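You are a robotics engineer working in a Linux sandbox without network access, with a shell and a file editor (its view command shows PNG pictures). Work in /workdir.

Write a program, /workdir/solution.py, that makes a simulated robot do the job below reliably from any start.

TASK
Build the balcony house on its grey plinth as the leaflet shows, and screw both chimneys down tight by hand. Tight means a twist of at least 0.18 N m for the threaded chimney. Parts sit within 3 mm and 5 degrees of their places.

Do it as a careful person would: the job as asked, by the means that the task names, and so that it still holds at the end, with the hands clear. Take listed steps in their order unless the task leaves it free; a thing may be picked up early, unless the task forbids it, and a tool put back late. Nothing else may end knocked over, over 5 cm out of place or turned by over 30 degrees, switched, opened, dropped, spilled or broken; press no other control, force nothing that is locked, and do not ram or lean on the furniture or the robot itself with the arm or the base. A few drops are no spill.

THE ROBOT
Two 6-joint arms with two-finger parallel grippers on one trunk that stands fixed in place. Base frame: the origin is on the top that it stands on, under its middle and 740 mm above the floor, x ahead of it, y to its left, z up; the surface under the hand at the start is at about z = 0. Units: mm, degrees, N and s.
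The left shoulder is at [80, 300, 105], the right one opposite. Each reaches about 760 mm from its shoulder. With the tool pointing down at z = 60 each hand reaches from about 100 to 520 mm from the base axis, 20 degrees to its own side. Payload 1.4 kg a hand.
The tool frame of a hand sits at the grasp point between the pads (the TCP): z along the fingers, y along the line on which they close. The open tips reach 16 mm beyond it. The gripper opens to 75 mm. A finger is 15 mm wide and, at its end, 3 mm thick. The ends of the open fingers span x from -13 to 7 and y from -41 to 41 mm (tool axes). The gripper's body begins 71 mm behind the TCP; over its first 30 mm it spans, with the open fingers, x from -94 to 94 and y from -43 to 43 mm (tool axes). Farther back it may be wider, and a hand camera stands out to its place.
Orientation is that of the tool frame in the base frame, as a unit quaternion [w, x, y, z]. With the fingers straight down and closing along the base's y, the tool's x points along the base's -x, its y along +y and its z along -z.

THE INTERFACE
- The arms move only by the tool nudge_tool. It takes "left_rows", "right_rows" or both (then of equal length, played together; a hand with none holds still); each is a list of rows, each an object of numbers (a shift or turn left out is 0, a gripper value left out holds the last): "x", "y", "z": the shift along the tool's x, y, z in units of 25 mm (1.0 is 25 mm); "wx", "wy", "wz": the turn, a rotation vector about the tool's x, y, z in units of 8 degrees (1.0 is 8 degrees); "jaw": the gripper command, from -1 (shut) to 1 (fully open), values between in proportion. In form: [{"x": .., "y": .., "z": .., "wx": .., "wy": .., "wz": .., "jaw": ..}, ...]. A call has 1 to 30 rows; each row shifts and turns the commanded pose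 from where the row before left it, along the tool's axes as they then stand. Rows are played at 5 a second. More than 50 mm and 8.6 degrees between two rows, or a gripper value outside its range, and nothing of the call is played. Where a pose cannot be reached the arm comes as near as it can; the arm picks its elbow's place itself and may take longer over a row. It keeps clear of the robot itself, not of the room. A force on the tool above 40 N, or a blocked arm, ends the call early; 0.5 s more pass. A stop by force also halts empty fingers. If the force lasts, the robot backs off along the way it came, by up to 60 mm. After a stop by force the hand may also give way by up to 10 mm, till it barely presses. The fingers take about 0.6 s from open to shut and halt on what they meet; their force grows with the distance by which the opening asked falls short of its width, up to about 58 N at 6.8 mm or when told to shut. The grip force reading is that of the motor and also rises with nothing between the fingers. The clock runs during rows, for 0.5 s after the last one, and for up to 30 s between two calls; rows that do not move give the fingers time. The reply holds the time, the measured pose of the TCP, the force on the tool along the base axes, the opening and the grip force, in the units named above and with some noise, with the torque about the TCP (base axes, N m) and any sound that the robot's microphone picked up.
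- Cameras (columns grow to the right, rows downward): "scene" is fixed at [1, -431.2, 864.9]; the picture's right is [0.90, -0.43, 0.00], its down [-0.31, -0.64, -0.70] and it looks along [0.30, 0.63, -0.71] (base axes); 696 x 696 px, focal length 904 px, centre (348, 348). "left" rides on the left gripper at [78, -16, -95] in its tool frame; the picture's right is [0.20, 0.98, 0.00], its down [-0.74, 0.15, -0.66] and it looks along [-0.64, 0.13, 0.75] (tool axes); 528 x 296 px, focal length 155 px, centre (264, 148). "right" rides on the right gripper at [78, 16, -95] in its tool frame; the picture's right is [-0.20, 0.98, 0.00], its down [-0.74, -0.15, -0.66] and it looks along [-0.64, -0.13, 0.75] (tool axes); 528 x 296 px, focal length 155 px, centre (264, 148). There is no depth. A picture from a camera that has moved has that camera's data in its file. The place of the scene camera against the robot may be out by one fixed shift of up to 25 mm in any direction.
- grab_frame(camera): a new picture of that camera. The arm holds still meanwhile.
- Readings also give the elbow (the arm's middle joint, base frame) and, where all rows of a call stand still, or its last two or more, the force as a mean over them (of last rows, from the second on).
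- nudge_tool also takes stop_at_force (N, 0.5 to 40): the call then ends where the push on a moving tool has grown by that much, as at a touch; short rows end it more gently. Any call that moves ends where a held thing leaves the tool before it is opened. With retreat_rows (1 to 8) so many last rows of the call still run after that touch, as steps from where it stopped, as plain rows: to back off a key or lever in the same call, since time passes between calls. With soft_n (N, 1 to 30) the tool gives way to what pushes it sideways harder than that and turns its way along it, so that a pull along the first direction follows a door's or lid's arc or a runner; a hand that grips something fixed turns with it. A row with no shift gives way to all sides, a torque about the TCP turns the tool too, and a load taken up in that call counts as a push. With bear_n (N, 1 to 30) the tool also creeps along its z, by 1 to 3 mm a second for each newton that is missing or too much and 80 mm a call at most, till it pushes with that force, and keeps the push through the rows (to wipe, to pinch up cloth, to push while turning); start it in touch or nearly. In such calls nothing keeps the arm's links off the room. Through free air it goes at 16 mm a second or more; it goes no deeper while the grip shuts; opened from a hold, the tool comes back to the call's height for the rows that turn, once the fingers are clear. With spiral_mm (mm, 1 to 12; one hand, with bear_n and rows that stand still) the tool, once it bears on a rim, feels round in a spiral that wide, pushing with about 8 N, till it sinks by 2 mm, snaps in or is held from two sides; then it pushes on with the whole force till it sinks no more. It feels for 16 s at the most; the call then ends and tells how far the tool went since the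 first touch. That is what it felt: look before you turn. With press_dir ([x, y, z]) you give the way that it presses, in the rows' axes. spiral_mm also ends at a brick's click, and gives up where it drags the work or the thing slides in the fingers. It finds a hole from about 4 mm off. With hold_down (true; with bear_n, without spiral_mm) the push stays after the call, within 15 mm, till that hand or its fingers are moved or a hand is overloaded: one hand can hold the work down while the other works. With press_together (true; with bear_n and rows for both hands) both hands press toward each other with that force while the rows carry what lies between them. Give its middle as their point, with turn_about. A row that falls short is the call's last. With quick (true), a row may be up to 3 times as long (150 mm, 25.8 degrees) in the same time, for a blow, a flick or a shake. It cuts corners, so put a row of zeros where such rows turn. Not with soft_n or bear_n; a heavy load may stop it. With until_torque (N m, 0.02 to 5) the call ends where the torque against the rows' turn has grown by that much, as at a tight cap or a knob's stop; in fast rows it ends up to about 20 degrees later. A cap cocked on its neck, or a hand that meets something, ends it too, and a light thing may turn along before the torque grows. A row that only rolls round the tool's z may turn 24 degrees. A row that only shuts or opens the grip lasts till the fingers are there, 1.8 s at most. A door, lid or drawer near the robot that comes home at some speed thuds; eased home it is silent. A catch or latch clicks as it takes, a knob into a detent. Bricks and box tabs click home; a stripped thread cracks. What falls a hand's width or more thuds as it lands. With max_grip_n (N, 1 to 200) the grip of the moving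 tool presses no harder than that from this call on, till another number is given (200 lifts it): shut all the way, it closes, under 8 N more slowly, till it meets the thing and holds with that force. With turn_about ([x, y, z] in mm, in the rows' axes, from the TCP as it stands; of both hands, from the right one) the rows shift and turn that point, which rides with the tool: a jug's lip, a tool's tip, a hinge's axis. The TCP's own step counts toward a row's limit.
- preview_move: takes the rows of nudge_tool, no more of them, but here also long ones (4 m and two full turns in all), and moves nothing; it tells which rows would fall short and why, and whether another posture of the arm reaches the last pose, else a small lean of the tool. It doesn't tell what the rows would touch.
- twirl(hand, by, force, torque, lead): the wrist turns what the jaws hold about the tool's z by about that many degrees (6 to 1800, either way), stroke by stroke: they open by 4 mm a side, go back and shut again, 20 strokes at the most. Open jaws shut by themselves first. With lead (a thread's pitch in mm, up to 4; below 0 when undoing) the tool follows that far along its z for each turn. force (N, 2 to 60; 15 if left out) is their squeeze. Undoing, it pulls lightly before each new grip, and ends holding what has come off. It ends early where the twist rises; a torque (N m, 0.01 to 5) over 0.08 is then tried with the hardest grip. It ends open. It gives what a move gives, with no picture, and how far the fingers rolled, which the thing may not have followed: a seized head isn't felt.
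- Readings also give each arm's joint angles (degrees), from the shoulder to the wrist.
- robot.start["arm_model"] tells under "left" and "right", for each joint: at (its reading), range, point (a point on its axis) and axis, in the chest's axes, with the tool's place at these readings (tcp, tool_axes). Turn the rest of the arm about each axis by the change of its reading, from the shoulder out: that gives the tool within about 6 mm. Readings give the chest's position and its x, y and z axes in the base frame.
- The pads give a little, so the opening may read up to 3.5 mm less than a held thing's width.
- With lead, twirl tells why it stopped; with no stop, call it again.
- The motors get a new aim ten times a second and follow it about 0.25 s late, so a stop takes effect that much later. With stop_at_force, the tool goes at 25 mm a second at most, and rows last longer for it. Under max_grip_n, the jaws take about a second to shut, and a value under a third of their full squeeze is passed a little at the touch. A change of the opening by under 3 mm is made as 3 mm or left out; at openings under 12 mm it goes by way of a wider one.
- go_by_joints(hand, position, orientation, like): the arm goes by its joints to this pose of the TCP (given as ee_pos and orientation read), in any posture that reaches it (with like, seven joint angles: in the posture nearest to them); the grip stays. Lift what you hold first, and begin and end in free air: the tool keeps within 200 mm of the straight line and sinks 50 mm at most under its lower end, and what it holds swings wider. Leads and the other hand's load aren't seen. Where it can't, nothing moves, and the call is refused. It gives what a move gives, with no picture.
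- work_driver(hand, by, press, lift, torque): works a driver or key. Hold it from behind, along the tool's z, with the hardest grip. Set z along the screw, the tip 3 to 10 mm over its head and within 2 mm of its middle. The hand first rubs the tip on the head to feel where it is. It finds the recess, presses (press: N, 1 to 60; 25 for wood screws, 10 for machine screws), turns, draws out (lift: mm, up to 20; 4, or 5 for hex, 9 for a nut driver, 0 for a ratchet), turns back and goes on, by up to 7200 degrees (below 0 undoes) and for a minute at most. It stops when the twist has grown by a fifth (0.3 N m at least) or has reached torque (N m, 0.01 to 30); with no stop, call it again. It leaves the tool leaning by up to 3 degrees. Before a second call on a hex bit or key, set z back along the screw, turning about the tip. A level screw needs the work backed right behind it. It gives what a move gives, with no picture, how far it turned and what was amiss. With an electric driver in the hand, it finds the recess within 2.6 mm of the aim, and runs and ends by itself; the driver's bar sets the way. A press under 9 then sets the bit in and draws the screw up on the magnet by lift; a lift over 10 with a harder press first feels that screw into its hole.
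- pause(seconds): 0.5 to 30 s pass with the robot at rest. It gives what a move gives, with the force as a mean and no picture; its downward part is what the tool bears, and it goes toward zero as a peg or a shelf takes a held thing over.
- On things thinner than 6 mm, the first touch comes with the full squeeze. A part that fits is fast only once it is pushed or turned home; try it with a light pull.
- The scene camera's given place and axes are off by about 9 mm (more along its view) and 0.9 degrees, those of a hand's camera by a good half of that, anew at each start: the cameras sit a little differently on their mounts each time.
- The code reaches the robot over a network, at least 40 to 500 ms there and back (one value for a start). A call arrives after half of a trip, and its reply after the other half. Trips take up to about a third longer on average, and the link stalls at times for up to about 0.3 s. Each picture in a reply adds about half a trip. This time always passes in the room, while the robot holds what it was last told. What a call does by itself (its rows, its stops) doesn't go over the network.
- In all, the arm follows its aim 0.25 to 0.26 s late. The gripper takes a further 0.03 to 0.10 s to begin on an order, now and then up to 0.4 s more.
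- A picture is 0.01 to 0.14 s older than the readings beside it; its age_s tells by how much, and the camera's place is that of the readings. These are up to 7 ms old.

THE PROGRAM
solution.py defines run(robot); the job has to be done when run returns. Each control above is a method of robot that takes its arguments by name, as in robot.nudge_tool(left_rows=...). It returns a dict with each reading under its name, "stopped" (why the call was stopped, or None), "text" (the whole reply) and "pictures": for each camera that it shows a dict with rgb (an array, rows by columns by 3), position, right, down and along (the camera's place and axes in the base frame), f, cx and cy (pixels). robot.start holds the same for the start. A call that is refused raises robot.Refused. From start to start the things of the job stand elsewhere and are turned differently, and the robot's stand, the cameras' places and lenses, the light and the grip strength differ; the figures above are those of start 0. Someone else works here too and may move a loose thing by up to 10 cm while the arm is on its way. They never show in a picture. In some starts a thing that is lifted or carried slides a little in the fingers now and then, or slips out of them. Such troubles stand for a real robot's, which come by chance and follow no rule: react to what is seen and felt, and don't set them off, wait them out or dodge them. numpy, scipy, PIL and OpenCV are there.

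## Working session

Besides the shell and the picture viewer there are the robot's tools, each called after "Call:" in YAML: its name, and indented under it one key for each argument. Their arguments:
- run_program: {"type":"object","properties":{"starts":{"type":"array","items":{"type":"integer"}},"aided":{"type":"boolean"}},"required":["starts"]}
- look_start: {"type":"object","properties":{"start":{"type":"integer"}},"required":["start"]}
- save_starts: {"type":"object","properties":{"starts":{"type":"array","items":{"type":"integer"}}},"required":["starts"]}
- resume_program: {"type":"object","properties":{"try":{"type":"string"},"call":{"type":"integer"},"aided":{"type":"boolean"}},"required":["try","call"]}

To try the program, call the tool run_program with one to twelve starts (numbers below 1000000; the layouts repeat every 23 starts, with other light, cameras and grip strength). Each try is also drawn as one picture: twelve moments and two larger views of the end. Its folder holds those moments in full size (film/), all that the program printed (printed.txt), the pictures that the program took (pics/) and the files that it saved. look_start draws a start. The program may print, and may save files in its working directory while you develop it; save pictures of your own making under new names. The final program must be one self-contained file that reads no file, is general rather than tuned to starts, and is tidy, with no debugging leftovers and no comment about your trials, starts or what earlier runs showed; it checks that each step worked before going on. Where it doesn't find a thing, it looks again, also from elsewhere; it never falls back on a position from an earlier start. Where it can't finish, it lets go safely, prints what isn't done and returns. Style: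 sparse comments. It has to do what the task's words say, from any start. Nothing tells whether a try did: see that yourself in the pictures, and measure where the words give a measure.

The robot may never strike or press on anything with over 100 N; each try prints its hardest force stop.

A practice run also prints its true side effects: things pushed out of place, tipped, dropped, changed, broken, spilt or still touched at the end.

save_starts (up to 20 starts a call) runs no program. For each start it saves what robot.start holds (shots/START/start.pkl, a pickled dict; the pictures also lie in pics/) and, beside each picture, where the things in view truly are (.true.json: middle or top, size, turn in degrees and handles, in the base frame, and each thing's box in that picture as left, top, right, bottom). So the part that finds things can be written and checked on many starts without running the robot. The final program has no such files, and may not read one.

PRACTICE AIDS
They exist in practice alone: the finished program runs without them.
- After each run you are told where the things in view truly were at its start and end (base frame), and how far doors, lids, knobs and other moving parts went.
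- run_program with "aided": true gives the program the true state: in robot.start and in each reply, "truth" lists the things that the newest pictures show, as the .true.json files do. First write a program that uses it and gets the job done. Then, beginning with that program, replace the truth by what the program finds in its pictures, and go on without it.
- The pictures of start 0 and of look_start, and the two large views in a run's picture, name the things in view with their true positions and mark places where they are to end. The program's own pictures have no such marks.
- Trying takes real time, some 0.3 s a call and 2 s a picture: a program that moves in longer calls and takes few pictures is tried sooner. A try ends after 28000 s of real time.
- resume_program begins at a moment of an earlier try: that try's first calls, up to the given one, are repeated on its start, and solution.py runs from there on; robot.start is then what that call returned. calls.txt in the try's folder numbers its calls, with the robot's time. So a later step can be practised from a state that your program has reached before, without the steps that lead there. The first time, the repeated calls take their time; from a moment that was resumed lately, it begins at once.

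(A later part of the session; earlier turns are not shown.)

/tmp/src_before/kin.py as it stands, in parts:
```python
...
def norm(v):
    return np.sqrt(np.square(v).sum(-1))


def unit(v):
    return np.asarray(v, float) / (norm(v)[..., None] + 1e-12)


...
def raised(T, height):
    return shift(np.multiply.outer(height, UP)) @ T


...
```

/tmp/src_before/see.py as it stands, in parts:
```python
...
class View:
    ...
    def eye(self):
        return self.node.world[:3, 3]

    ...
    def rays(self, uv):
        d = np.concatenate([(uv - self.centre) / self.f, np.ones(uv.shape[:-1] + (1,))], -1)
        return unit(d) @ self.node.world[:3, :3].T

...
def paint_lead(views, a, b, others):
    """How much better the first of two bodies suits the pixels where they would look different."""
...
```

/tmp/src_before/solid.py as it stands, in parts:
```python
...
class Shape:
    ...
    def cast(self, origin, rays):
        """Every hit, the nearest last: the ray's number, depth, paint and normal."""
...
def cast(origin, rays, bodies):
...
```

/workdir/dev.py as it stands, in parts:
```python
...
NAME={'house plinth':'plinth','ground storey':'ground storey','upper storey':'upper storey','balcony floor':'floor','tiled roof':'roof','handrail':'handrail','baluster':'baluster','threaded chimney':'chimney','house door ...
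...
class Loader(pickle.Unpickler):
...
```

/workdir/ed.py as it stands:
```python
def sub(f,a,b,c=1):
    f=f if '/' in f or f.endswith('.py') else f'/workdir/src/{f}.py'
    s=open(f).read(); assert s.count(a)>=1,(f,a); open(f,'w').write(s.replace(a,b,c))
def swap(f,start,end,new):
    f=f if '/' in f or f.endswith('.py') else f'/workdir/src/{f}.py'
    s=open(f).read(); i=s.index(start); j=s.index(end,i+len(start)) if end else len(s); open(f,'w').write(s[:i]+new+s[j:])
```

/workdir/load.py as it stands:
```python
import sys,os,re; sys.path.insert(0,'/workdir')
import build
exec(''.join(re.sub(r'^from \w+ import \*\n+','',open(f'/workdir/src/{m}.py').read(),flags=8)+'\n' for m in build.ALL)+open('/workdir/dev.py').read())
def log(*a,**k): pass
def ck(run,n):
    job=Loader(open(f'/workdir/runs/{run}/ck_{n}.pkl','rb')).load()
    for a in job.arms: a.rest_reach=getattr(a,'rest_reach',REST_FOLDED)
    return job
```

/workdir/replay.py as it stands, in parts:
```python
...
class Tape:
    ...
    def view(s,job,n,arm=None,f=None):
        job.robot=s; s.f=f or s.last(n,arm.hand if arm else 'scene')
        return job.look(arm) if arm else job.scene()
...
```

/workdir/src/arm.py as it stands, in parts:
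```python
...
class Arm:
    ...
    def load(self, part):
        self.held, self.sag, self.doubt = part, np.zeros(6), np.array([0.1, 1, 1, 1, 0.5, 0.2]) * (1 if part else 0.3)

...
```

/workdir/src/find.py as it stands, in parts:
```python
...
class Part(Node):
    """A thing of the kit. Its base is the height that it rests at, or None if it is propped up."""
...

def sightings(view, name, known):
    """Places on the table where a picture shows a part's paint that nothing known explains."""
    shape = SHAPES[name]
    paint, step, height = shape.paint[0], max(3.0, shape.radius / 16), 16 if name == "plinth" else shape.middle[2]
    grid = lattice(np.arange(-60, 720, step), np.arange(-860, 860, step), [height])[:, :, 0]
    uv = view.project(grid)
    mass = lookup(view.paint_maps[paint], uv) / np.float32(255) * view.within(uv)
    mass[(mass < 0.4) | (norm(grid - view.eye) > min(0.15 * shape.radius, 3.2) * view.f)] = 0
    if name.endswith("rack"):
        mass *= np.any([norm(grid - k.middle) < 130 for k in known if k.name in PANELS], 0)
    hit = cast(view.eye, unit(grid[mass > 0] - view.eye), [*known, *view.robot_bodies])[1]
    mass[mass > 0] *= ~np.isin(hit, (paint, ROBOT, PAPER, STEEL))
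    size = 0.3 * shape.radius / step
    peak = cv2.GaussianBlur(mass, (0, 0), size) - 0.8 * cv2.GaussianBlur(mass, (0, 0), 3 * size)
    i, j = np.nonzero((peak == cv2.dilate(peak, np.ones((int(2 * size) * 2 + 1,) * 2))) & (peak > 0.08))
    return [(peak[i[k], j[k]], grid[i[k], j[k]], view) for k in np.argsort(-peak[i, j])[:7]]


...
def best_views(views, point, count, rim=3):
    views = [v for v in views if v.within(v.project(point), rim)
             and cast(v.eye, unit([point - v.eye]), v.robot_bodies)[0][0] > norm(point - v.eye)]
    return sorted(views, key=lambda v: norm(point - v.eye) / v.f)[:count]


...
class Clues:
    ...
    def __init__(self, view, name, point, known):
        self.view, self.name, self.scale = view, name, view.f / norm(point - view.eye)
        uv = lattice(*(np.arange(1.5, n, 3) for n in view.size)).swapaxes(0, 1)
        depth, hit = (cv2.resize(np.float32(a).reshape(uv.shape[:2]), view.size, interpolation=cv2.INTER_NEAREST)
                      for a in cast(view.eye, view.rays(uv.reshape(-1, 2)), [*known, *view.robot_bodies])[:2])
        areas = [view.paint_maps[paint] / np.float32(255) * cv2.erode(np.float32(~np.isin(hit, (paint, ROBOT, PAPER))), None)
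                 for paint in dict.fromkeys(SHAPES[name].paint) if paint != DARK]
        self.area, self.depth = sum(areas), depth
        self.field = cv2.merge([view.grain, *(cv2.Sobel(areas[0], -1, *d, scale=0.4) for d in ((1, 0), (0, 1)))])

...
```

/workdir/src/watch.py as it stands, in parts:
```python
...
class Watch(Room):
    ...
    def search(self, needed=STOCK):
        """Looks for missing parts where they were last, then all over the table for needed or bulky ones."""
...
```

Call:
run_program:
  starts: [124,125,126,127,128,129,130,131,132,133,134,135]
  aided: true

```text
start 124: the program ran to its end; ended at 1140 s after 809 calls; force stops 0; side effects: none; picture: runs/035_start124/film.png
truly, at the start (base frame, mm): house plinth middle [432.0, 205.0, 106.0], turned 175.0 degrees; ground storey middle [178.0, 442.0, 35.0], turned 101.0 degrees; balcony floor middle [300.0, 446.0, 9.0], turned -93.0 degrees; upper storey middle [463.0, 364.0, 36.0], turned -99.0 degrees; tiled roof middle [479.0, 576.0, 18.0], turned -89.0 degrees; house door middle [430.0, -5.0, 38.0], turned -90.0 degrees; balcony shutter middle [430.0, 53.0, 38.0], turned -90.0 degrees; balcony shutter middle [430.0, -63.0, 38.0], turned -90.0 degrees; baluster middle [411.0, -122.0, 20.0], turned -103.0 degrees; baluster middle [307.0, 32.0, 20.0], turned -19.0 degrees; baluster middle [233.0, 18.0, 20.0], turned 158.0 degrees; baluster middle [173.0, 172.0, 20.0], turned -125.0 degrees; handrail middle [385.0, 389.0, 6.0], turned -90.0 degrees; threaded chimney middle [146.0, 224.0, 15.0], turned 81.0 degrees; threaded chimney middle [222.0, 132.0, 15.0], turned -35.0 degrees; bus bumper middle [407.0, -286.0, 7.0], turned -90.0 degrees
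truly, at the end (base frame, mm): house plinth middle [410.0, 202.0, 106.0], turned -161.0 degrees; ground storey middle [420.0, 175.0, 55.0], turned -160.0 degrees; balcony floor middle [412.0, 196.0, 99.0], turned -161.0 degrees; upper storey middle [420.0, 175.0, 133.0], turned -161.0 degrees; tiled roof middle [420.0, 175.0, 187.0], turned -161.0 degrees; house door middle [415.0, 189.0, 57.0], turned -161.0 degrees; balcony shutter middle [443.0, 200.0, 133.0], turned -161.0 degrees; balcony shutter middle [387.0, 179.0, 133.0], turned -161.0 degrees; baluster middle [349.0, 213.0, 118.0], turned -35.0 degrees; baluster middle [451.0, 249.0, 118.0], turned 30.0 degrees; baluster middle [383.0, 225.0, 118.0], turned -146.0 degrees; baluster middle [417.0, 237.0, 118.0], turned 131.0 degrees; handrail middle [400.0, 232.0, 135.0], turned -160.0 degrees; threaded chimney middle [377.0, 160.0, 220.0], turned 151.0 degrees; threaded chimney middle [462.0, 190.0, 220.0], turned -68.0 degrees
Setback: a part has been moved
The house is built and both chimneys are tight.

start 125: the program ran to its end; ended at 1201 s after 762 calls; force stops 0; side effects: none; picture: runs/035_start125/film.png
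truly, at the start (base frame, mm): house plinth middle [433.0, 87.0, 106.0], turned -79.0 degrees; ground storey middle [215.0, 427.0, 35.0], turned 139.0 degrees; balcony floor middle [244.0, 265.0, 9.0], turned 29.0 degrees; upper storey middle [456.0, 315.0, 36.0], turned -31.0 degrees; tiled roof middle [397.0, 534.0, 18.0], turned -3.0 degrees; house door middle [430.0, -105.0, 38.0], turned -90.0 degrees; balcony shutter middle [430.0, -47.0, 38.0], turned -90.0 degrees; balcony shutter middle [430.0, -163.0, 38.0], turned -90.0 degrees; baluster middle [509.0, -34.0, 20.0], turned 157.0 degrees; baluster middle [209.0, 56.0, 20.0], turned 54.0 degrees; baluster middle [174.0, 61.0, 20.0], turned 11.0 degrees; baluster middle [504.0, -79.0, 20.0], turned 1.0 degrees; handrail middle [492.0, 428.0, 6.0], turned 155.0 degrees; threaded chimney middle [243.0, 124.0, 15.0], turned 44.0 degrees; threaded chimney middle [289.0, 71.0, 15.0], turned 106.0 degrees; bus roof middle [380.0, -305.0, 13.0], turned 0.0 degrees
truly, at the end (base frame, mm): house plinth middle [375.0, 141.0, 106.0], turned -66.0 degrees; ground storey middle [402.0, 151.0, 55.0], turned -66.0 degrees; balcony floor middle [381.0, 143.0, 99.0], turned -66.0 degrees; upper storey middle [402.0, 152.0, 133.0], turned -66.0 degrees; tiled roof middle [402.0, 152.0, 187.0], turned -66.0 degrees; house door middle [388.0, 145.0, 57.0], turned -66.0 degrees; balcony shutter middle [376.0, 173.0, 133.0], turned -66.0 degrees; balcony shutter middle [399.0, 118.0, 133.0], turned -66.0 degrees; baluster middle [354.0, 111.0, 118.0], turned 130.0 degrees; baluster middle [325.0, 178.0, 118.0], turned -129.0 degrees; baluster middle [340.0, 145.0, 118.0], turned -171.0 degrees; baluster middle [369.0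, 78.0, 118.0], turned -18.0 degrees; handrail middle [347.0, 128.0, 135.0], turned 114.0 degrees; threaded chimney middle [419.0, 111.0, 220.0], turned -49.0 degrees; threaded chimney middle [383.0, 193.0, 220.0], turned 63.0 degrees; bus chassis middle [215.0, -580.0, 19.0], turned -90.0 degrees
The house is built and both chimneys are tight.

start 126: the program ran to its end; ended at 4078 s after 1752 calls; force stops 0; side effects: none; picture: runs/035_start126/film.png
truly, at the start (base frame, mm): house plinth middle [395.0, 221.0, 106.0], turned -94.0 degrees; ground storey middle [298.0, 590.0, 35.0], turned -19.0 degrees; balcony floor middle [213.0, 417.0, 9.0], turned -128.0 degrees; upper storey middle [454.0, 362.0, 36.0], turned 6.0 degrees; tiled roof middle [526.0, 562.0, 18.0], turned -157.0 degrees; house door middle [430.0, -5.0, 38.0], turned -90.0 degrees; balcony shutter middle [430.0, 53.0, 38.0], turned -90.0 degrees; balcony shutter middle [430.0, -63.0, 38.0], turned -90.0 degrees; baluster middle [532.0, -83.0, 20.0], turned -13.0 degrees; baluster middle [511.0, 153.0, 20.0], turned -146.0 degrees; baluster middle [392.0, 103.0, 20.0], turned 26.0 degrees; baluster middle [314.0, 84.0, 20.0], turned 88.0 degrees; handrail middle [228.0, 129.0, 6.0], turned 96.0 degrees; threaded chimney middle [295.0, 269.0, 15.0], turned 133.0 degrees; threaded chimney middle [290.0, 185.0, 15.0], turned -165.0 degrees; bus bumper middle [407.0, -286.0, 7.0], turned -90.0 degrees
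truly, at the end (base frame, mm): house plinth middle [394.0, 188.0, 106.0], turned -58.0 degrees; ground storey middle [418.0, 202.0, 55.0], turned -58.0 degrees; balcony floor middle [398.0, 191.0, 99.0], turned -58.0 degrees; upper storey middle [418.0, 202.0, 133.0], turned -58.0 degrees; tiled roof middle [526.0, 562.0, 18.0], turned -157.0 degrees; balcony shutter middle [389.0, 219.0, 134.0], turned -57.0 degrees; balcony shutter middle [421.0, 168.0, 134.0], turned -58.0 degrees; baluster middle [377.0, 155.0, 118.0], turned -30.0 degrees; baluster middle [511.0, 153.0, 20.0], turned -146.0 degrees; baluster middle [357.0, 187.0, 118.0], turned 38.0 degrees; baluster middle [338.0, 217.0, 118.0], turned 98.0 degrees; handrail middle [228.0, 129.0, 6.0], turned 96.0 degrees; threaded chimney middle [295.0, 269.0, 15.0], turned 133.0 degrees; threaded chimney middle [290.0, 185.0, 15.0], turned -165.0 degrees; bus chassis middle [215.0, -480.0, 19.0], turned -90.0 degrees; wheel set middle [225.0, -288.0, 20.0], turned -90.0 degrees
Setback: a part has been moved
Setback: the baluster is not to be found
Setback: the baluster is not to be found
Setback: the baluster is not to be found
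Setback: the baluster is not to be found
Setback: the baluster is not to be found
Setback: the baluster is not to be found

start 127: the program ran to its end; ended at 1390 s after 857 calls; force stops 0; side effects: none; picture: runs/035_start127/film.png
truly, at the start (base frame, mm): house plinth middle [373.0, -220.0, 106.0], turned -88.0 degrees; ground storey middle [566.0, 175.0, 35.0], turned 128.0 degrees; balcony floor middle [271.0, -16.0, 9.0], turned -161.0 degrees; upper storey middle [491.0, -31.0, 36.0], turned -84.0 degrees; tiled roof middle [290.0, 248.0, 18.0], turned -166.0 degrees; house door middle [430.0, -405.0, 38.0], turned -90.0 degrees; balcony shutter middle [430.0, -347.0, 38.0], turned -90.0 degrees; balcony shutter middle [430.0, -463.0, 38.0], turned -90.0 degrees; baluster middle [492.0, -286.0, 20.0], turned 61.0 degrees; baluster middle [508.0, -249.0, 20.0], turned -81.0 degrees; baluster middle [247.0, -154.0, 20.0], turned 119.0 degrees; handrail middle [398.0, -39.0, 6.0], turned -94.0 degrees; threaded chimney middle [242.0, -235.0, 15.0], turned 30.0 degrees; threaded chimney middle [232.0, -363.0, 15.0], turned -90.0 degrees; lacquer tin middle [490.0, 345.0, 31.0], turned -90.0 degrees; lacquer tin middle [590.0, 330.0, 31.0], turned -90.0 degrees
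truly, at the end (base frame, mm): house plinth middle [379.0, -192.0, 106.0], turned -126.0 degrees; ground storey middle [401.0, -208.0, 55.0], turned -127.0 degrees; balcony floor middle [383.0, -195.0, 99.0], turned -126.0 degrees; upper storey middle [401.0, -209.0, 133.0], turned -126.0 degrees; tiled roof middle [401.0, -209.0, 187.0], turned -126.0 degrees; house door middle [389.0, -199.0, 57.0], turned -127.0 degrees; balcony shutter middle [406.0, -175.0, 133.0], turned -126.0 degrees; balcony shutter middle [370.0, -223.0, 133.0], turned -126.0 degrees; baluster middle [342.0, -187.0, 118.0], turned 75.0 degrees; baluster middle [320.0, -216.0, 118.0], turned -19.0 degrees; baluster middle [364.0, -159.0, 118.0], turned -95.0 degrees; baluster middle [384.0, -130.0, 118.0], turned 117.0 degrees; handrail middle [353.0, -173.0, 135.0], turned -127.0 degrees; threaded chimney middle [429.0, -173.0, 220.0], turned 56.0 degrees; threaded chimney middle [375.0, -245.0, 220.0], turned -41.0 degrees; bus bonnet middle [222.0, -605.0, 14.0], turned -90.0 degrees
Setback: a part has been moved
The house is built and both chimneys are tight.

start 128: the program ran to its end; ended at 1172 s after 831 calls; force stops 0; side effects: none; picture: runs/035_start128/film.png
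truly, at the start (base frame, mm): house plinth middle [412.0, -198.0, 106.0], turned 57.0 degrees; ground storey middle [142.0, 91.0, 35.0], turned -96.0 degrees; balcony floor middle [283.0, 15.0, 9.0], turned 30.0 degrees; upper storey middle [542.0, 107.0, 36.0], turned -20.0 degrees; tiled roof middle [326.0, 234.0, 18.0], turned -86.0 degrees; house door middle [430.0, -405.0, 38.0], turned -90.0 degrees; balcony shutter middle [430.0, -347.0, 38.0], turned -90.0 degrees; balcony shutter middle [430.0, -463.0, 38.0], turned -90.0 degrees; baluster middle [418.0, -499.0, 20.0], turned 15.0 degrees; baluster middle [282.0, -262.0, 20.0], turned -77.0 degrees; baluster middle [235.0, -399.0, 20.0], turned 28.0 degrees; baluster middle [260.0, -332.0, 20.0], turned 66.0 degrees; handrail middle [426.0, 4.0, 6.0], turned -80.0 degrees; threaded chimney middle [160.0, -216.0, 15.0], turned 9.0 degrees; threaded chimney middle [238.0, -287.0, 15.0], turned 13.0 degrees; lacquer tin middle [490.0, 345.0, 31.0], turned -90.0 degrees
truly, at the end (base frame, mm): house plinth middle [393.0, -199.0, 106.0], turned -24.0 degrees; ground storey middle [405.0, -174.0, 55.0], turned -24.0 degrees; balcony floor middle [395.0, -195.0, 99.0], turned -24.0 degrees; upper storey middle [405.0, -175.0, 133.0], turned -24.0 degrees; tiled roof middle [404.0, -174.0, 187.0], turned 156.0 degrees; balcony shutter middle [371.0, -176.0, 133.0], turned -24.0 degrees; balcony shutter middle [425.0, -201.0, 133.0], turned -24.0 degrees; baluster middle [331.0, -207.0, 118.0], turned -127.0 degrees; handrail middle [380.0, -230.0, 135.0], turned 156.0 degrees; threaded chimney middle [446.0, -192.0, 220.0], turned -123.0 degrees; threaded chimney middle [364.0, -155.0, 220.0], turned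 65.0 degrees; bus bonnet middle [222.0, -605.0, 14.0], turned -90.0 degrees; wheel set middle [225.0, -688.0, 20.0], turned -90.0 degrees; wheel set middle [317.0, -688.0, 20.0], turned -90.0 degrees; bus roof middle [380.0, -605.0, 13.0], turned 0.0 degrees; bus bumper middle [407.0, -686.0, 7.0], turned -90.0 degrees
The house is built and both chimneys are tight.

start 129: the program ran to its end; ended at 1274 s after 852 calls; force stops 0; side effects: none; picture: runs/035_start129/film.png
truly, at the start (base frame, mm): house plinth middle [368.0, 197.0, 106.0], turned -93.0 degrees; ground storey middle [201.0, 561.0, 35.0], turned 173.0 degrees; balcony floor middle [274.0, 391.0, 9.0], turned 135.0 degrees; upper storey middle [461.0, 388.0, 36.0], turned -82.0 degrees; tiled roof middle [410.0, 606.0, 18.0], turned 98.0 degrees; house door middle [430.0, -5.0, 38.0], turned -90.0 degrees; balcony shutter middle [430.0, 53.0, 38.0], turned -90.0 degrees; balcony shutter middle [430.0, -63.0, 38.0], turned -90.0 degrees; baluster middle [351.0, -123.0, 20.0], turned 25.0 degrees; baluster middle [228.0, 17.0, 20.0], turned -69.0 degrees; baluster middle [234.0, 91.0, 20.0], turned -5.0 degrees; baluster middle [482.0, 195.0, 20.0], turned 133.0 degrees; handrail middle [395.0, 400.0, 6.0], turned -91.0 degrees; threaded chimney middle [186.0, 160.0, 15.0], turned -41.0 degrees; threaded chimney middle [253.0, 129.0, 15.0], turned 164.0 degrees; bus bumper middle [407.0, -286.0, 7.0], turned -90.0 degrees
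truly, at the end (base frame, mm): house plinth middle [395.0, 193.0, 106.0], turned -56.0 degrees; ground storey middle [419.0, 208.0, 55.0], turned -57.0 degrees; balcony floor middle [399.0, 195.0, 99.0], turned -56.0 degrees; upper storey middle [418.0, 208.0, 133.0], turned -56.0 degrees; tiled roof middle [418.0, 208.0, 187.0], turned -56.0 degrees; house door middle [406.0, 201.0, 57.0], turned -57.0 degrees; balcony shutter middle [389.0, 226.0, 133.0], turned -56.0 degrees; balcony shutter middle [423.0, 175.0, 133.0], turned -56.0 degrees; baluster middle [398.0, 129.0, 118.0], turned 39.0 degrees; baluster middle [358.0, 189.0, 118.0], turned 104.0 degrees; baluster middle [338.0, 219.0, 118.0], turned 15.0 degrees; baluster middle [378.0, 159.0, 118.0], turned 129.0 degrees; handrail middle [368.0, 175.0, 135.0], turned -56.0 degrees; threaded chimney middle [443.0, 171.0, 220.0], turned 29.0 degrees; threaded chimney middle [393.0, 246.0, 220.0], turned 125.0 degrees
The house is built and both chimneys are tight.

start 130: the program ran to its end; ended at 1214 s after 819 calls; force stops 0; side effects: none; picture: runs/035_start130/film.png
truly, at the start (base frame, mm): house plinth middle [338.0, -190.0, 106.0], turned -94.0 degrees; ground storey middle [114.0, -45.0, 35.0], turned 85.0 degrees; balcony floor middle [312.0, 5.0, 9.0], turned -90.0 degrees; upper storey middle [470.0, 8.0, 36.0], turned -99.0 degrees; tiled roof middle [401.0, 199.0, 18.0], turned -128.0 degrees; house door middle [430.0, -405.0, 38.0], turned -90.0 degrees; balcony shutter middle [430.0, -347.0, 38.0], turned -90.0 degrees; balcony shutter middle [430.0, -463.0, 38.0], turned -90.0 degrees; baluster middle [167.0, -341.0, 20.0], turned -171.0 degrees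; baluster middle [488.0, -267.0, 20.0], turned -130.0 degrees; baluster middle [235.0, -200.0, 20.0], turned 101.0 degrees; baluster middle [490.0, -235.0, 20.0], turned -168.0 degrees; handrail middle [398.0, 12.0, 6.0], turned -85.0 degrees; threaded chimney middle [180.0, -161.0, 15.0], turned -97.0 degrees; threaded chimney middle [188.0, -258.0, 15.0], turned 87.0 degrees; lacquer tin middle [490.0, 345.0, 31.0], turned -90.0 degrees
truly, at the end (base frame, mm): house plinth middle [398.0, -194.0, 106.0], turned -126.0 degrees; ground storey middle [420.0, -209.0, 55.0], turned -126.0 degrees; balcony floor middle [402.0, -198.0, 99.0], turned -126.0 degrees; upper storey middle [419.0, -210.0, 133.0], turned -126.0 degrees; tiled roof middle [419.0, -210.0, 187.0], turned -126.0 degrees; house door middle [408.0, -200.0, 57.0], turned -126.0 degrees; balcony shutter middle [425.0, -177.0, 133.0], turned -126.0 degrees; balcony shutter middle [389.0, -225.0, 133.0], turned -126.0 degrees; baluster middle [340.0, -220.0, 118.0], turned 48.0 degrees; baluster middle [382.0, -161.0, 118.0], turned 112.0 degrees; baluster middle [360.0, -190.0, 118.0], turned 147.0 degrees; baluster middle [403.0, -132.0, 118.0], turned 68.0 degrees; handrail middle [371.0, -176.0, 135.0], turned -126.0 degrees; threaded chimney middle [447.0, -174.0, 220.0], turned -126.0 degrees; threaded chimney middle [393.0, -246.0, 220.0], turned 138.0 degrees; bus bonnet middle [222.0, -605.0, 14.0], turned -90.0 degrees
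Setback: the ground storey is not where it was
Setback: the roof slipped out of the fingers
The house is built and both chimneys are tight.

start 131: the program ran to its end; ended at 1231 s after 885 calls; force stops 0; side effects: none; picture: runs/035_start131/film.png
truly, at the start (base frame, mm): house plinth middle [423.0, -189.0, 106.0], turned 11.0 degrees; ground storey middle [250.0, 163.0, 35.0], turned 5.0 degrees; balcony floor middle [195.0, 9.0, 9.0], turned -62.0 degrees; upper storey middle [581.0, 168.0, 36.0], turned -96.0 degrees; tiled roof middle [256.0, 286.0, 18.0], turned 6.0 degrees; house door middle [430.0, -405.0, 38.0], turned -90.0 degrees; balcony shutter middle [430.0, -347.0, 38.0], turned -90.0 degrees; balcony shutter middle [430.0, -463.0, 38.0], turned -90.0 degrees; baluster middle [504.0, -323.0, 20.0], turned 152.0 degrees; baluster middle [310.0, -303.0, 20.0], turned 42.0 degrees; baluster middle [278.0, -139.0, 20.0], turned 172.0 degrees; baluster middle [496.0, -470.0, 20.0], turned 22.0 degrees; handrail middle [233.0, -208.0, 6.0], turned 171.0 degrees; threaded chimney middle [206.0, -141.0, 15.0], turned -26.0 degrees; threaded chimney middle [163.0, -286.0, 15.0], turned 88.0 degrees; lacquer tin middle [490.0, 345.0, 31.0], turned -90.0 degrees
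truly, at the end (base frame, mm): house plinth middle [413.0, -177.0, 106.0], turned -20.0 degrees; ground storey middle [423.0, -151.0, 55.0], turned -20.0 degrees; balcony floor middle [414.0, -171.0, 99.0], turned -20.0 degrees; upper storey middle [422.0, -150.0, 133.0], turned -21.0 degrees; tiled roof middle [422.0, -150.0, 187.0], turned 159.0 degrees; baluster middle [350.0, -188.0, 118.0], turned -84.0 degrees; handrail middle [401.0, -207.0, 135.0], turned 159.0 degrees; threaded chimney middle [381.0, -135.0, 220.0], turned -26.0 degrees; threaded chimney middle [465.0, -166.0, 220.0], turned 14.0 degrees; bus bonnet middle [222.0, -605.0, 14.0], turned -90.0 degrees; wheel set middle [225.0, -688.0, 20.0], turned -90.0 degrees; wheel set middle [317.0, -688.0, 20.0], turned -90.0 degrees; bus roof middle [380.0, -605.0, 13.0], turned 0.0 degrees; bus bumper middle [407.0, -686.0, 7.0], turned -90.0 degrees; bus chassis middle [215.0, -880.0, 19.0], turned -90.0 degrees
The house is built and both chimneys are tight.

start 132: the program ran to its end; ended at 1259 s after 867 calls; force stops 0; side effects: none; picture: runs/035_start132/film.png
truly, at the start (base frame, mm): house plinth middle [385.0, 102.0, 106.0], turned -92.0 degrees; ground storey middle [271.0, 468.0, 35.0], turned 158.0 degrees; balcony floor middle [307.0, 310.0, 9.0], turned -93.0 degrees; upper storey middle [471.0, 292.0, 36.0], turned -90.0 degrees; tiled roof middle [593.0, 463.0, 18.0], turned 164.0 degrees; house door middle [430.0, -105.0, 38.0], turned -90.0 degrees; balcony shutter middle [430.0, -47.0, 38.0], turned -90.0 degrees; balcony shutter middle [430.0, -163.0, 38.0], turned -90.0 degrees; baluster middle [498.0, -207.0, 20.0], turned -130.0 degrees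; baluster middle [278.0, 138.0, 20.0], turned 19.0 degrees; baluster middle [491.0, 112.0, 20.0], turned 45.0 degrees; baluster middle [473.0, -4.0, 20.0], turned 87.0 degrees; handrail middle [396.0, 290.0, 6.0], turned 84.0 degrees; threaded chimney middle [160.0, 89.0, 15.0], turned 148.0 degrees; threaded chimney middle [191.0, 25.0, 15.0], turned 91.0 degrees; bus roof middle [380.0, -305.0, 13.0], turned 0.0 degrees
truly, at the end (base frame, mm): house plinth middle [323.0, 92.0, 106.0], turned -76.0 degrees; ground storey middle [349.0, 98.0, 55.0], turned -76.0 degrees; balcony floor middle [327.0, 94.0, 99.0], turned -76.0 degrees; upper storey middle [350.0, 99.0, 133.0], turned -76.0 degrees; tiled roof middle [350.0, 99.0, 187.0], turned 104.0 degrees; house door middle [334.0, 94.0, 57.0], turned -75.0 degrees; balcony shutter middle [328.0, 125.0, 133.0], turned -76.0 degrees; balcony shutter middle [342.0, 67.0, 133.0], turned -76.0 degrees; baluster middle [304.0, 32.0, 118.0], turned -45.0 degrees; baluster middle [287.0, 103.0, 118.0], turned -4.0 degrees; baluster middle [278.0, 137.0, 118.0], turned 66.0 degrees; baluster middle [296.0, 68.0, 118.0], turned 98.0 degrees; handrail middle [291.0, 85.0, 135.0], turned -76.0 degrees; threaded chimney middle [339.0, 142.0, 220.0], turned -167.0 degrees; threaded chimney middle [361.0, 55.0, 220.0], turned 149.0 degrees; bus chassis middle [215.0, -580.0, 19.0], turned -90.0 degrees
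Setback: the baluster does not sit in the fingers as it should
The house is built and both chimneys are tight.

start 133: the program ran to its end; ended at 969 s after 734 calls; force stops 0; side effects: none; picture: runs/035_start133/film.png
truly, at the start (base frame, mm): house plinth middle [353.0, 82.0, 106.0], turned -71.0 degrees; ground storey middle [180.0, 473.0, 35.0], turned 131.0 degrees; balcony floor middle [313.0, 306.0, 9.0], turned 18.0 degrees; upper storey middle [513.0, 414.0, 36.0], turned 27.0 degrees; tiled roof middle [359.0, 522.0, 18.0], turned 77.0 degrees; house door middle [430.0, -105.0, 38.0], turned -90.0 degrees; balcony shutter middle [430.0, -47.0, 38.0], turned -90.0 degrees; balcony shutter middle [430.0, -163.0, 38.0], turned -90.0 degrees; baluster middle [341.0, 212.0, 20.0], turned -137.0 degrees; baluster middle [205.0, 167.0, 20.0], turned -24.0 degrees; baluster middle [243.0, 47.0, 20.0], turned 88.0 degrees; baluster middle [253.0, -158.0, 20.0], turned -77.0 degrees; handrail middle [486.0, 241.0, 6.0], turned -90.0 degrees; threaded chimney middle [198.0, 96.0, 15.0], turned 52.0 degrees; threaded chimney middle [148.0, 85.0, 15.0], turned 82.0 degrees; bus roof middle [380.0, -305.0, 13.0], turned 0.0 degrees
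truly, at the end (base frame, mm): house plinth middle [355.0, 83.0, 106.0], turned -73.0 degrees; ground storey middle [382.0, 90.0, 55.0], turned -73.0 degrees; balcony floor middle [359.0, 85.0, 99.0], turned -73.0 degrees; upper storey middle [382.0, 90.0, 133.0], turned -74.0 degrees; tiled roof middle [382.0, 90.0, 187.0], turned -73.0 degrees; house door middle [368.0, 86.0, 57.0], turned -74.0 degrees; balcony shutter middle [359.0, 114.0, 133.0], turned -74.0 degrees; balcony shutter middle [376.0, 57.0, 133.0], turned -74.0 degrees; baluster middle [308.0, 126.0, 118.0], turned -126.0 degrees; baluster middle [328.0, 57.0, 118.0], turned -84.0 degrees; baluster middle [319.0, 91.0, 118.0], turned 89.0 degrees; baluster middle [340.0, 22.0, 118.0], turned -74.0 degrees; handrail middle [324.0, 74.0, 135.0], turned -74.0 degrees; threaded chimney middle [369.0, 134.0, 220.0], turned 25.0 degrees; threaded chimney middle [395.0, 48.0, 220.0], turned 148.0 degrees; bus chassis middle [215.0, -580.0, 19.0], turned -90.0 degrees
The house is built and both chimneys are tight.

start 134: the program ran to its end; ended at 1232 s after 867 calls; force stops 0; side effects: none; picture: runs/035_start134/film.png
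truly, at the start (base frame, mm): house plinth middle [445.0, -217.0, 106.0], turned -108.0 degrees; ground storey middle [273.0, 269.0, 35.0], turned 137.0 degrees; balcony floor middle [266.0, -21.0, 9.0], turned -97.0 degrees; upper storey middle [479.0, -11.0, 36.0], turned 70.0 degrees; tiled roof middle [525.0, 189.0, 18.0], turned 152.0 degrees; house door middle [430.0, -405.0, 38.0], turned -90.0 degrees; balcony shutter middle [430.0, -347.0, 38.0], turned -90.0 degrees; balcony shutter middle [430.0, -463.0, 38.0], turned -90.0 degrees; baluster middle [224.0, -509.0, 20.0], turned -92.0 degrees; baluster middle [308.0, -326.0, 20.0], turned 136.0 degrees; baluster middle [394.0, -520.0, 20.0], turned 128.0 degrees; baluster middle [512.0, -397.0, 20.0], turned 162.0 degrees; handrail middle [374.0, 3.0, 6.0], turned -84.0 degrees; threaded chimney middle [276.0, -185.0, 15.0], turned 98.0 degrees; threaded chimney middle [242.0, -371.0, 15.0], turned -32.0 degrees; bus bonnet middle [222.0, -605.0, 14.0], turned -90.0 degrees
truly, at the end (base frame, mm): house plinth middle [406.0, -192.0, 106.0], turned -125.0 degrees; ground storey middle [429.0, -208.0, 55.0], turned -125.0 degrees; balcony floor middle [411.0, -196.0, 99.0], turned -125.0 degrees; upper storey middle [428.0, -207.0, 133.0], turned -125.0 degrees; tiled roof middle [428.0, -208.0, 187.0], turned 55.0 degrees; house door middle [417.0, -199.0, 57.0], turned -125.0 degrees; balcony shutter middle [434.0, -174.0, 133.0], turned -125.0 degrees; balcony shutter middle [398.0, -223.0, 133.0], turned -125.0 degrees; baluster middle [349.0, -219.0, 118.0], turned -166.0 degrees; baluster middle [411.0, -130.0, 118.0], turned 40.0 degrees; baluster middle [369.0, -189.0, 118.0], turned -164.0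 degrees; baluster middle [389.0, -160.0, 118.0], turned -145.0 degrees; handrail middle [380.0, -175.0, 135.0], turned -125.0 degrees; threaded chimney middle [455.0, -171.0, 220.0], turned 99.0 degrees; threaded chimney middle [403.0, -245.0, 220.0], turned -81.0 degrees; bus bonnet middle [222.0, -605.0, 14.0], turned -90.0 degrees
The house is built and both chimneys are tight.

start 135: the program ran to its end; ended at 1229 s after 863 calls; force stops 0; side effects: none; picture: runs/035_start135/film.png
truly, at the start (base frame, mm): house plinth middle [402.0, 219.0, 106.0], turned -93.0 degrees; ground storey middle [279.0, 659.0, 35.0], turned -66.0 degrees; balcony floor middle [216.0, 393.0, 9.0], turned 98.0 degrees; upper storey middle [418.0, 444.0, 36.0], turned 27.0 degrees; tiled roof middle [531.0, 576.0, 18.0], turned 3.0 degrees; house door middle [430.0, -5.0, 38.0], turned -90.0 degrees; balcony shutter middle [430.0, 53.0, 38.0], turned -90.0 degrees; balcony shutter middle [430.0, -63.0, 38.0], turned -90.0 degrees; baluster middle [273.0, 182.0, 20.0], turned -117.0 degrees; baluster middle [235.0, 161.0, 20.0], turned -60.0 degrees; baluster middle [272.0, 75.0, 20.0], turned 136.0 degrees; baluster middle [502.0, -38.0, 20.0], turned 71.0 degrees; handrail middle [500.0, 222.0, 6.0], turned 82.0 degrees; threaded chimney middle [297.0, 266.0, 15.0], turned -108.0 degrees; threaded chimney middle [248.0, 20.0, 15.0], turned 105.0 degrees; bus bumper middle [407.0, -286.0, 7.0], turned -90.0 degrees
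truly, at the end (base frame, mm): house plinth middle [421.0, 210.0, 106.0], turned -54.0 degrees; ground storey middle [443.0, 225.0, 55.0], turned -54.0 degrees; balcony floor middle [425.0, 213.0, 99.0], turned -54.0 degrees; upper storey middle [444.0, 226.0, 133.0], turned -53.0 degrees; tiled roof middle [444.0, 226.0, 187.0], turned -53.0 degrees; house door middle [431.0, 216.0, 57.0], turned -54.0 degrees; balcony shutter middle [414.0, 240.0, 133.0], turned -53.0 degrees; balcony shutter middle [450.0, 192.0, 133.0], turned -53.0 degrees; baluster middle [363.0, 234.0, 118.0], turned 26.0 degrees; baluster middle [384.0, 205.0, 118.0], turned 102.0 degrees; baluster middle [405.0, 176.0, 118.0], turned 129.0 degrees; baluster middle [427.0, 148.0, 118.0], turned 64.0 degrees; handrail middle [396.0, 191.0, 135.0], turned 127.0 degrees; threaded chimney middle [417.0, 262.0, 220.0], turned -89.0 degrees; threaded chimney middle [470.0, 190.0, 220.0], turned 175.0 degrees; lacquer tin middle [490.0, 745.0, 31.0], turned -90.0 degrees
Setback: the roof slipped out of the fingers
The house is built and both chimneys are tight.
```

```bash
cd /workdir && grep -n "baluster\|first sight\|reviewed\|hunted\|searched\|SETBACK\|stock" runs/035_start126/log.txt | grep -v "reading\|locate balu" | cut -c1-190 | head -70
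```

```text
32:     hunt baluster [387.   97.   19.7] 2 0.81
34:     hunt baluster [309.   79.   19.7] 2 0.84
36:     hunt baluster [528.  -89.   19.7] 2 0.84
38:     hunt baluster [261.  550.   19.7] 2 0.34
39:     hunt baluster [273.  547.   19.7] 2 0
40:     hunt baluster [255.  469.   19.7] 1 0.04
41:     hunt baluster [438.    7.   19.7] 2 0
42:     hunt baluster [438.    7.   19.7] 2 0
51:[8 14s cpu5] first sight 16 ['door rack', 'baluster']
88:[43 93s cpu14] reviewed 16 16 ['door rack', 'baluster']
91:     hunt baluster [282.  553.   19.7] 3 0.16
92:     hunt baluster [282.  568.   19.7] 3 0.19
93:     hunt baluster [396.   97.   19.7] 6 0.0
94:     hunt baluster [387.  121.   19.7] 6 0.04
95:     hunt baluster [318.   97.   19.7] 8 0.0
96:     hunt baluster [321.   76.   19.7] 8 0.0
97:     hunt baluster [363.  136.   19.7] 2 0.0
98:     hunt baluster [366.  130.   19.7] 2 0.06
100:[43 93s cpu16] hunted ['baluster']
101:     hunt baluster [285.  553.   19.7] 2 0
102:     hunt baluster [294.  568.   19.7] 2 0.12
103:     hunt baluster [372.  337.   19.7] 1 0.07
104:     hunt baluster [414.  397.   19.7] 1 0
105:     hunt baluster [270.  580.   19.7] 1 0.12
113:[57 140s cpu18] sighted baluster 0.36 [422.2  395.31  10.36] [0.08 0.98 0.17]
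124:[67 161s cpu20] located baluster 0.34 [414.42 390.24   2.81] [ 0.28 -0.94 -0.21] None [ 0.4   0.69 40.95]
132:[67 161s cpu23] sighted baluster 0.33 [430.84 394.64   7.91] [-0.53 -0.8  -0.3 ]
142:[75 184s cpu25] located baluster 0.33 [418.63 388.95  -1.6 ] [0.23 0.96 0.18] None [ 0.4   0.68 56.62]
143:[75 184s cpu25] searched [430. 300.  25.] ['baluster']
146:     hunt baluster [390.  109.   19.7] 4 0.0
147:     hunt baluster [381.  103.   19.7] 4 0.0
148:     hunt baluster [282.  553.   19.7] 1 0.2
149:     hunt baluster [318.   97.   19.7] 3 0.0
150:     hunt baluster [312.   79.   19.7] 3 0.0
151:     hunt baluster [318.  184.   19.7] 1 0
158:[90 218s cpu27] sighted baluster 0.16 [325.99 185.25  12.89] [ 0.09 -0.94  0.33]
159:[90 218s cpu27] searched [430.   0.  25.] ['baluster']
160:     hunt baluster [282.  553.   19.7] 1 0
161:     hunt baluster [318.   97.   19.7] 1 0.0
168:[91 218s cpu28] sighted baluster 0.12 [287.22 183.38  38.31] [-0.19  0.43  0.88]
169:[91 218s cpu28] searched [170. 300.  25.] ['baluster']
170:     hunt baluster [282.  553.   19.7] 1 0
171:     hunt baluster [387.  106.   19.7] 1 0.0
172:     hunt baluster [318.   97.   19.7] 1 0.0
178:[103 248s cpu30] sighted baluster 0.32 [ 294.29 -274.96   21.21] [-0.32  0.14 -0.94]
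184:[112 270s cpu32] located baluster 0.24 [ 214.07 -369.33    4.8 ] [ 0.15 -0.99 -0.06] None [ 0.36  0.5  63.37]
192:[112 270s cpu35] sighted baluster 0.21 [  88.83 -221.4     0.35] [-0.15  0.99  0.07]
193:[112 270s cpu35] searched [170.   0.  25.] ['baluster']
194:     hunt baluster [282.  553.   19.7] 5 0.16
195:     hunt baluster [285.  568.   19.7] 5 0.23
196:     hunt baluster [405.  394.   19.7] 1 0.0
197:     hunt baluster [318.   97.   19.7] 1 0.0
205:[126 309s cpu38] sighted baluster 0.39 [286.13 576.81   2.03] [0.06 0.99 0.11]
216:[135 328s cpu40] located baluster 0.41 [399.07 394.89  21.8 ] [ 0.1   0.58 -0.81] None [ 0.46  0.75 25.77]
224:[135 328s cpu42] sighted baluster 0.35 [416.86 391.29   3.88] [0.18 0.94 0.29]
236:[146 352s cpu44] located baluster 0.31 [426.47 391.96   4.13] [0.13 0.95 0.28] None [ 0.39  0.65 46.56]
237:[146 352s cpu44] searched [430. 600.  25.] ['baluster']
239:     hunt baluster [282.  553.   19.7] 5 0
240:     hunt baluster [288.  568.   19.7] 5 0.2
241:     hunt baluster [318.   97.   19.7] 1 0.0
248:[160 381s cpu46] sighted baluster 0.47 [288.48 577.47   0.43] [-0.31  0.95  0.05]
259:[169 405s cpu49] located baluster 0.5 [286.32 577.92   3.97] [ 0.26  0.97 -0.01] 0.0 [ 0.53  0.97 45.47]
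260:[169 405s cpu49] searched [170. 600.  25.] []
275:[191 476s cpu53] LEG baluster left [195.22 -24.17] pinch [ 0.  0. 22.] lean 14.0 [ 1.   15.67  0.    0.  ]
276:[194 488s cpu53] refind baluster [-0.05  0.86 -0.04 -0.03  0.01  0.01] [0.79 0.75] [ 0.79  0.98 27.49]
277:[197 492s cpu53] refind baluster [ 0.22 -0.59  0.02 -0.01 -0.   -0.09] [0.81] [ 0.81  0.99 32.06]
281:[202 497s cpu53] hold baluster [-1.47  0.11  0.06 -0.13 -1.48  0.03] [1.61] [array([ 0.7, 15.7])]
283:[204 501s cpu53] hold baluster [-1.65  0.19  0.29 -0.18 -2.02  0.04] [1.5] [array([ 0.68, 14.19])]
285:[211 509s cpu53] refind baluster [-1.06  0.11 -0.    0.   -0.01  0.  ] [0.81 0.76] [ 0.8   1.   28.84]
356:[320 666s cpu58] stock baluster [287.85 579.76   1.28] 0.01 [ 0.06  0.01 38.24] [956.1, 154.6]
```

View /workdir/runs/035_start126/film.png

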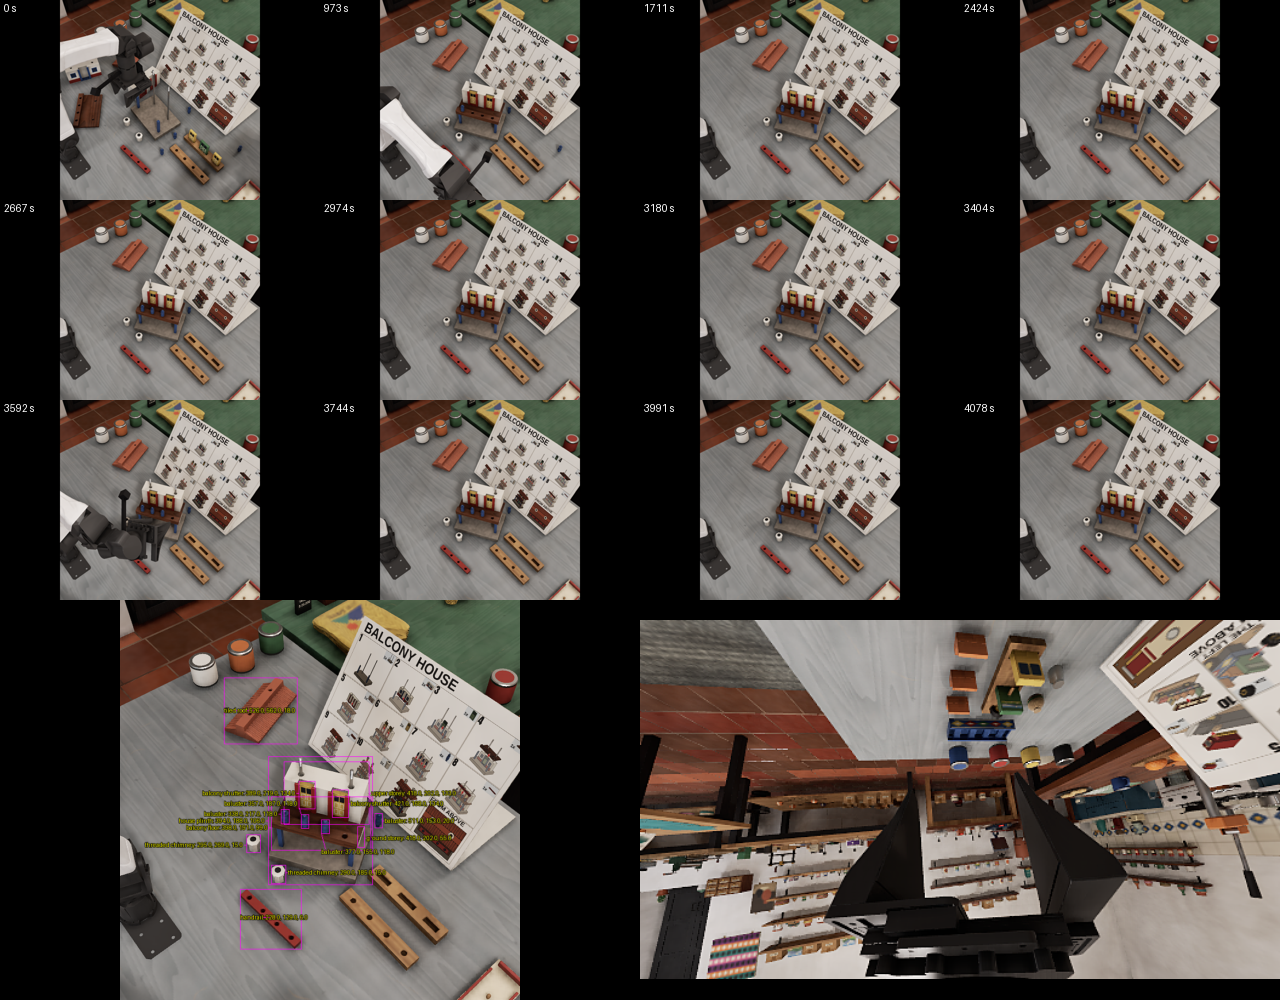

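```bash
cd /workdir && cat > e7.py <<'EOF'
from ed import *
sub('find','''def sightings(view''','''def backdrop(view, rays, known):
    """How far rays go and what paint they meet, the leaflet's foot being blank."""
    depth, hit = cast(view.eye, rays, [*known, *view.robot_bodies])[:2]
    return depth, np.where((hit == PAPER) & (view.eye[2] + depth * rays[:, 2] < 22), WHITE, hit)


def sightings(view''')
sub('find','''cast(view.eye, unit(grid[mass > 0] - view.eye), [*known, *view.robot_bodies])[1]''','''backdrop(view, unit(grid[mass > 0] - view.eye), known)[1]''')
sub('find','''cast(view.eye, view.rays(uv.reshape(-1, 2)), [*known, *view.robot_bodies])[:2])''','''backdrop(view, view.rays(uv.reshape(-1, 2)), known))''')
EOF
python e7.py; sed -n '/^def cast/,/^$/p' src/solid.py; cat > t_exist.py <<'EOF'
exec(open('/workdir/load.py').read())
import glob, multiprocessing as mp
def snap(*a): pass
def one(f):
    run,n=f.split('/')[-2],int(f.split('_')[-1][:-4])
    L=[l for l in open(f'/workdir/runs/{run}/log.txt') if l.startswith(f'[{n} ') and 'located' in l]
    if not L: return
    m=re.search(r'located (\D+) ([\d.]+) ',L[-1]); name=m[1]
    if float(m[2])<0.5: return
    try: job,views,truth=Loader(open(f,'rb')).load()
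    except Exception as e: return
    part=job.parts[-1]; others=job.parts[:-1]
    if part.name!=name: return
    near=best_views(views,part.middle,7)
    d=min([norm(part.middle-t['centre']) for t in truth or [] if NAME.get(t['name'])==name],default=999)
    return name,round(paint_lead(near,part,Part(name,raised(part.world,-300)),others),2),float(m[2]),round(d),run[:3]+run[9:],n
with mp.Pool(2) as p:
    R=sorted(r for r in p.imap(one,sorted(glob.glob('/workdir/runs/*/views_*.pkl'))) if r)
for k,g in itertools.groupby(R,lambda r:r[0]):
    g=list(g); print(k,len(g),[r[1:] for r in g[:5]],'false:',[r[1:] for r in g if r[3]>12])
EOF
timeout 550 python t_exist.py
```

```text
def cast(origin, rays, bodies):
    depth, paint = np.full(len(rays), 1e5), np.zeros(len(rays), int)
    normal, which = np.zeros((len(rays), 3)), np.full(len(rays), -1)
    for k, body in enumerate(bodies):
        W = body.world
        to = apply(W, body.shape.middle) - origin
        clear = to @ to - body.shape.radius ** 2
        near = np.nonzero(rays @ to > (math.sqrt(clear) if clear > 0 else -np.inf))[0]
        if len(near):
            i, d, p, n = body.shape.cast((origin - W[:3, 3]) @ W[:3, :3], rays[near] @ W[:3, :3])
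            first = d < depth[near[i]]
            i = near[i][first]
            depth[i], paint[i], normal[i], which[i] = d[first], p[first], n[first] @ W[:3, :3].T, k
    return depth, paint, normal, which
baluster 20 [(1.78, 0.72, 3, '01819', 583), (2.17, 0.67, 4, '02051', 558), (2.21, 0.55, 4, '02051', 528), (2.22, 0.59, 4, '02051', 495), (2.22, 0.6, 4, '02051', 588)] false: [(2.26, 0.5, 481, '035126', 169)]
chimney 7 [(1.29, 0.54, 9, '02372', 837), (1.44, 0.69, 3, '03031', 99), (1.52, 0.63, 5, '02053', 621), (1.6, 0.64, 3, '03077', 102), (1.84, 0.74, 6, '0308', 166)] false: []
door 6 [(2.44, 0.67, 9, '02059', 201), (2.48, 0.81, 3, '033120', 820), (2.52, 0.66, 10, '02048', 224), (2.61, 0.7, 3, '033120', 1273), (2.65, 0.7, 4, '033120', 371)] false: []
floor 4 [(2.52, 0.84, 6, '033105', 293), (2.79, 0.84, 6, '02361', 233), (2.86, 0.69, 7, '033117', 241), (2.89, 0.78, 10, '01929', 229)] false: []
ground storey 14 [(1.18, 0.65, 8, '035130', 106), (1.22, 0.65, 4, '02042', 194), (1.34, 0.61, 7, '033105', 180), (1.45, 0.69, 0, '033120', 248), (1.71, 0.64, 3, '033111', 163)] false: []
handrail 2 [(2.87, 0.8, 3, '01933', 474), (2.94, 0.79, 5, '02362', 540)] false: []
roof 10 [(2.39, 0.51, 34, '02042', 745), (2.61, 0.77, 3, '02042', 769), (2.72, 0.66, 6, '035135', 515), (2.74, 0.77, 4, '01935', 563), (2.75, 0.8, 3, '02057', 600)] false: [(2.39, 0.51, 34, '02042', 745)]
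shutter 3 [(2.71, 0.79, 5, '02053', 308), (2.75, 0.73, 6, '02053', 337), (2.8, 0.67, 1, '01816', 1054)] false: []
upper storey 9 [(1.09, 0.71, 4, '02381', 275), (1.56, 0.72, 8, '01939', 79), (1.79, 0.72, 3, '02762', 79), (1.85, 0.76, 3, '02057', 296), (1.94, 0.67, 4, '02051', 243)] false: [(2.22, 0.77, 13, '033118', 72)]
```

View /workdir/runs/035_start126/s_0169_locatedbaluster.jpg

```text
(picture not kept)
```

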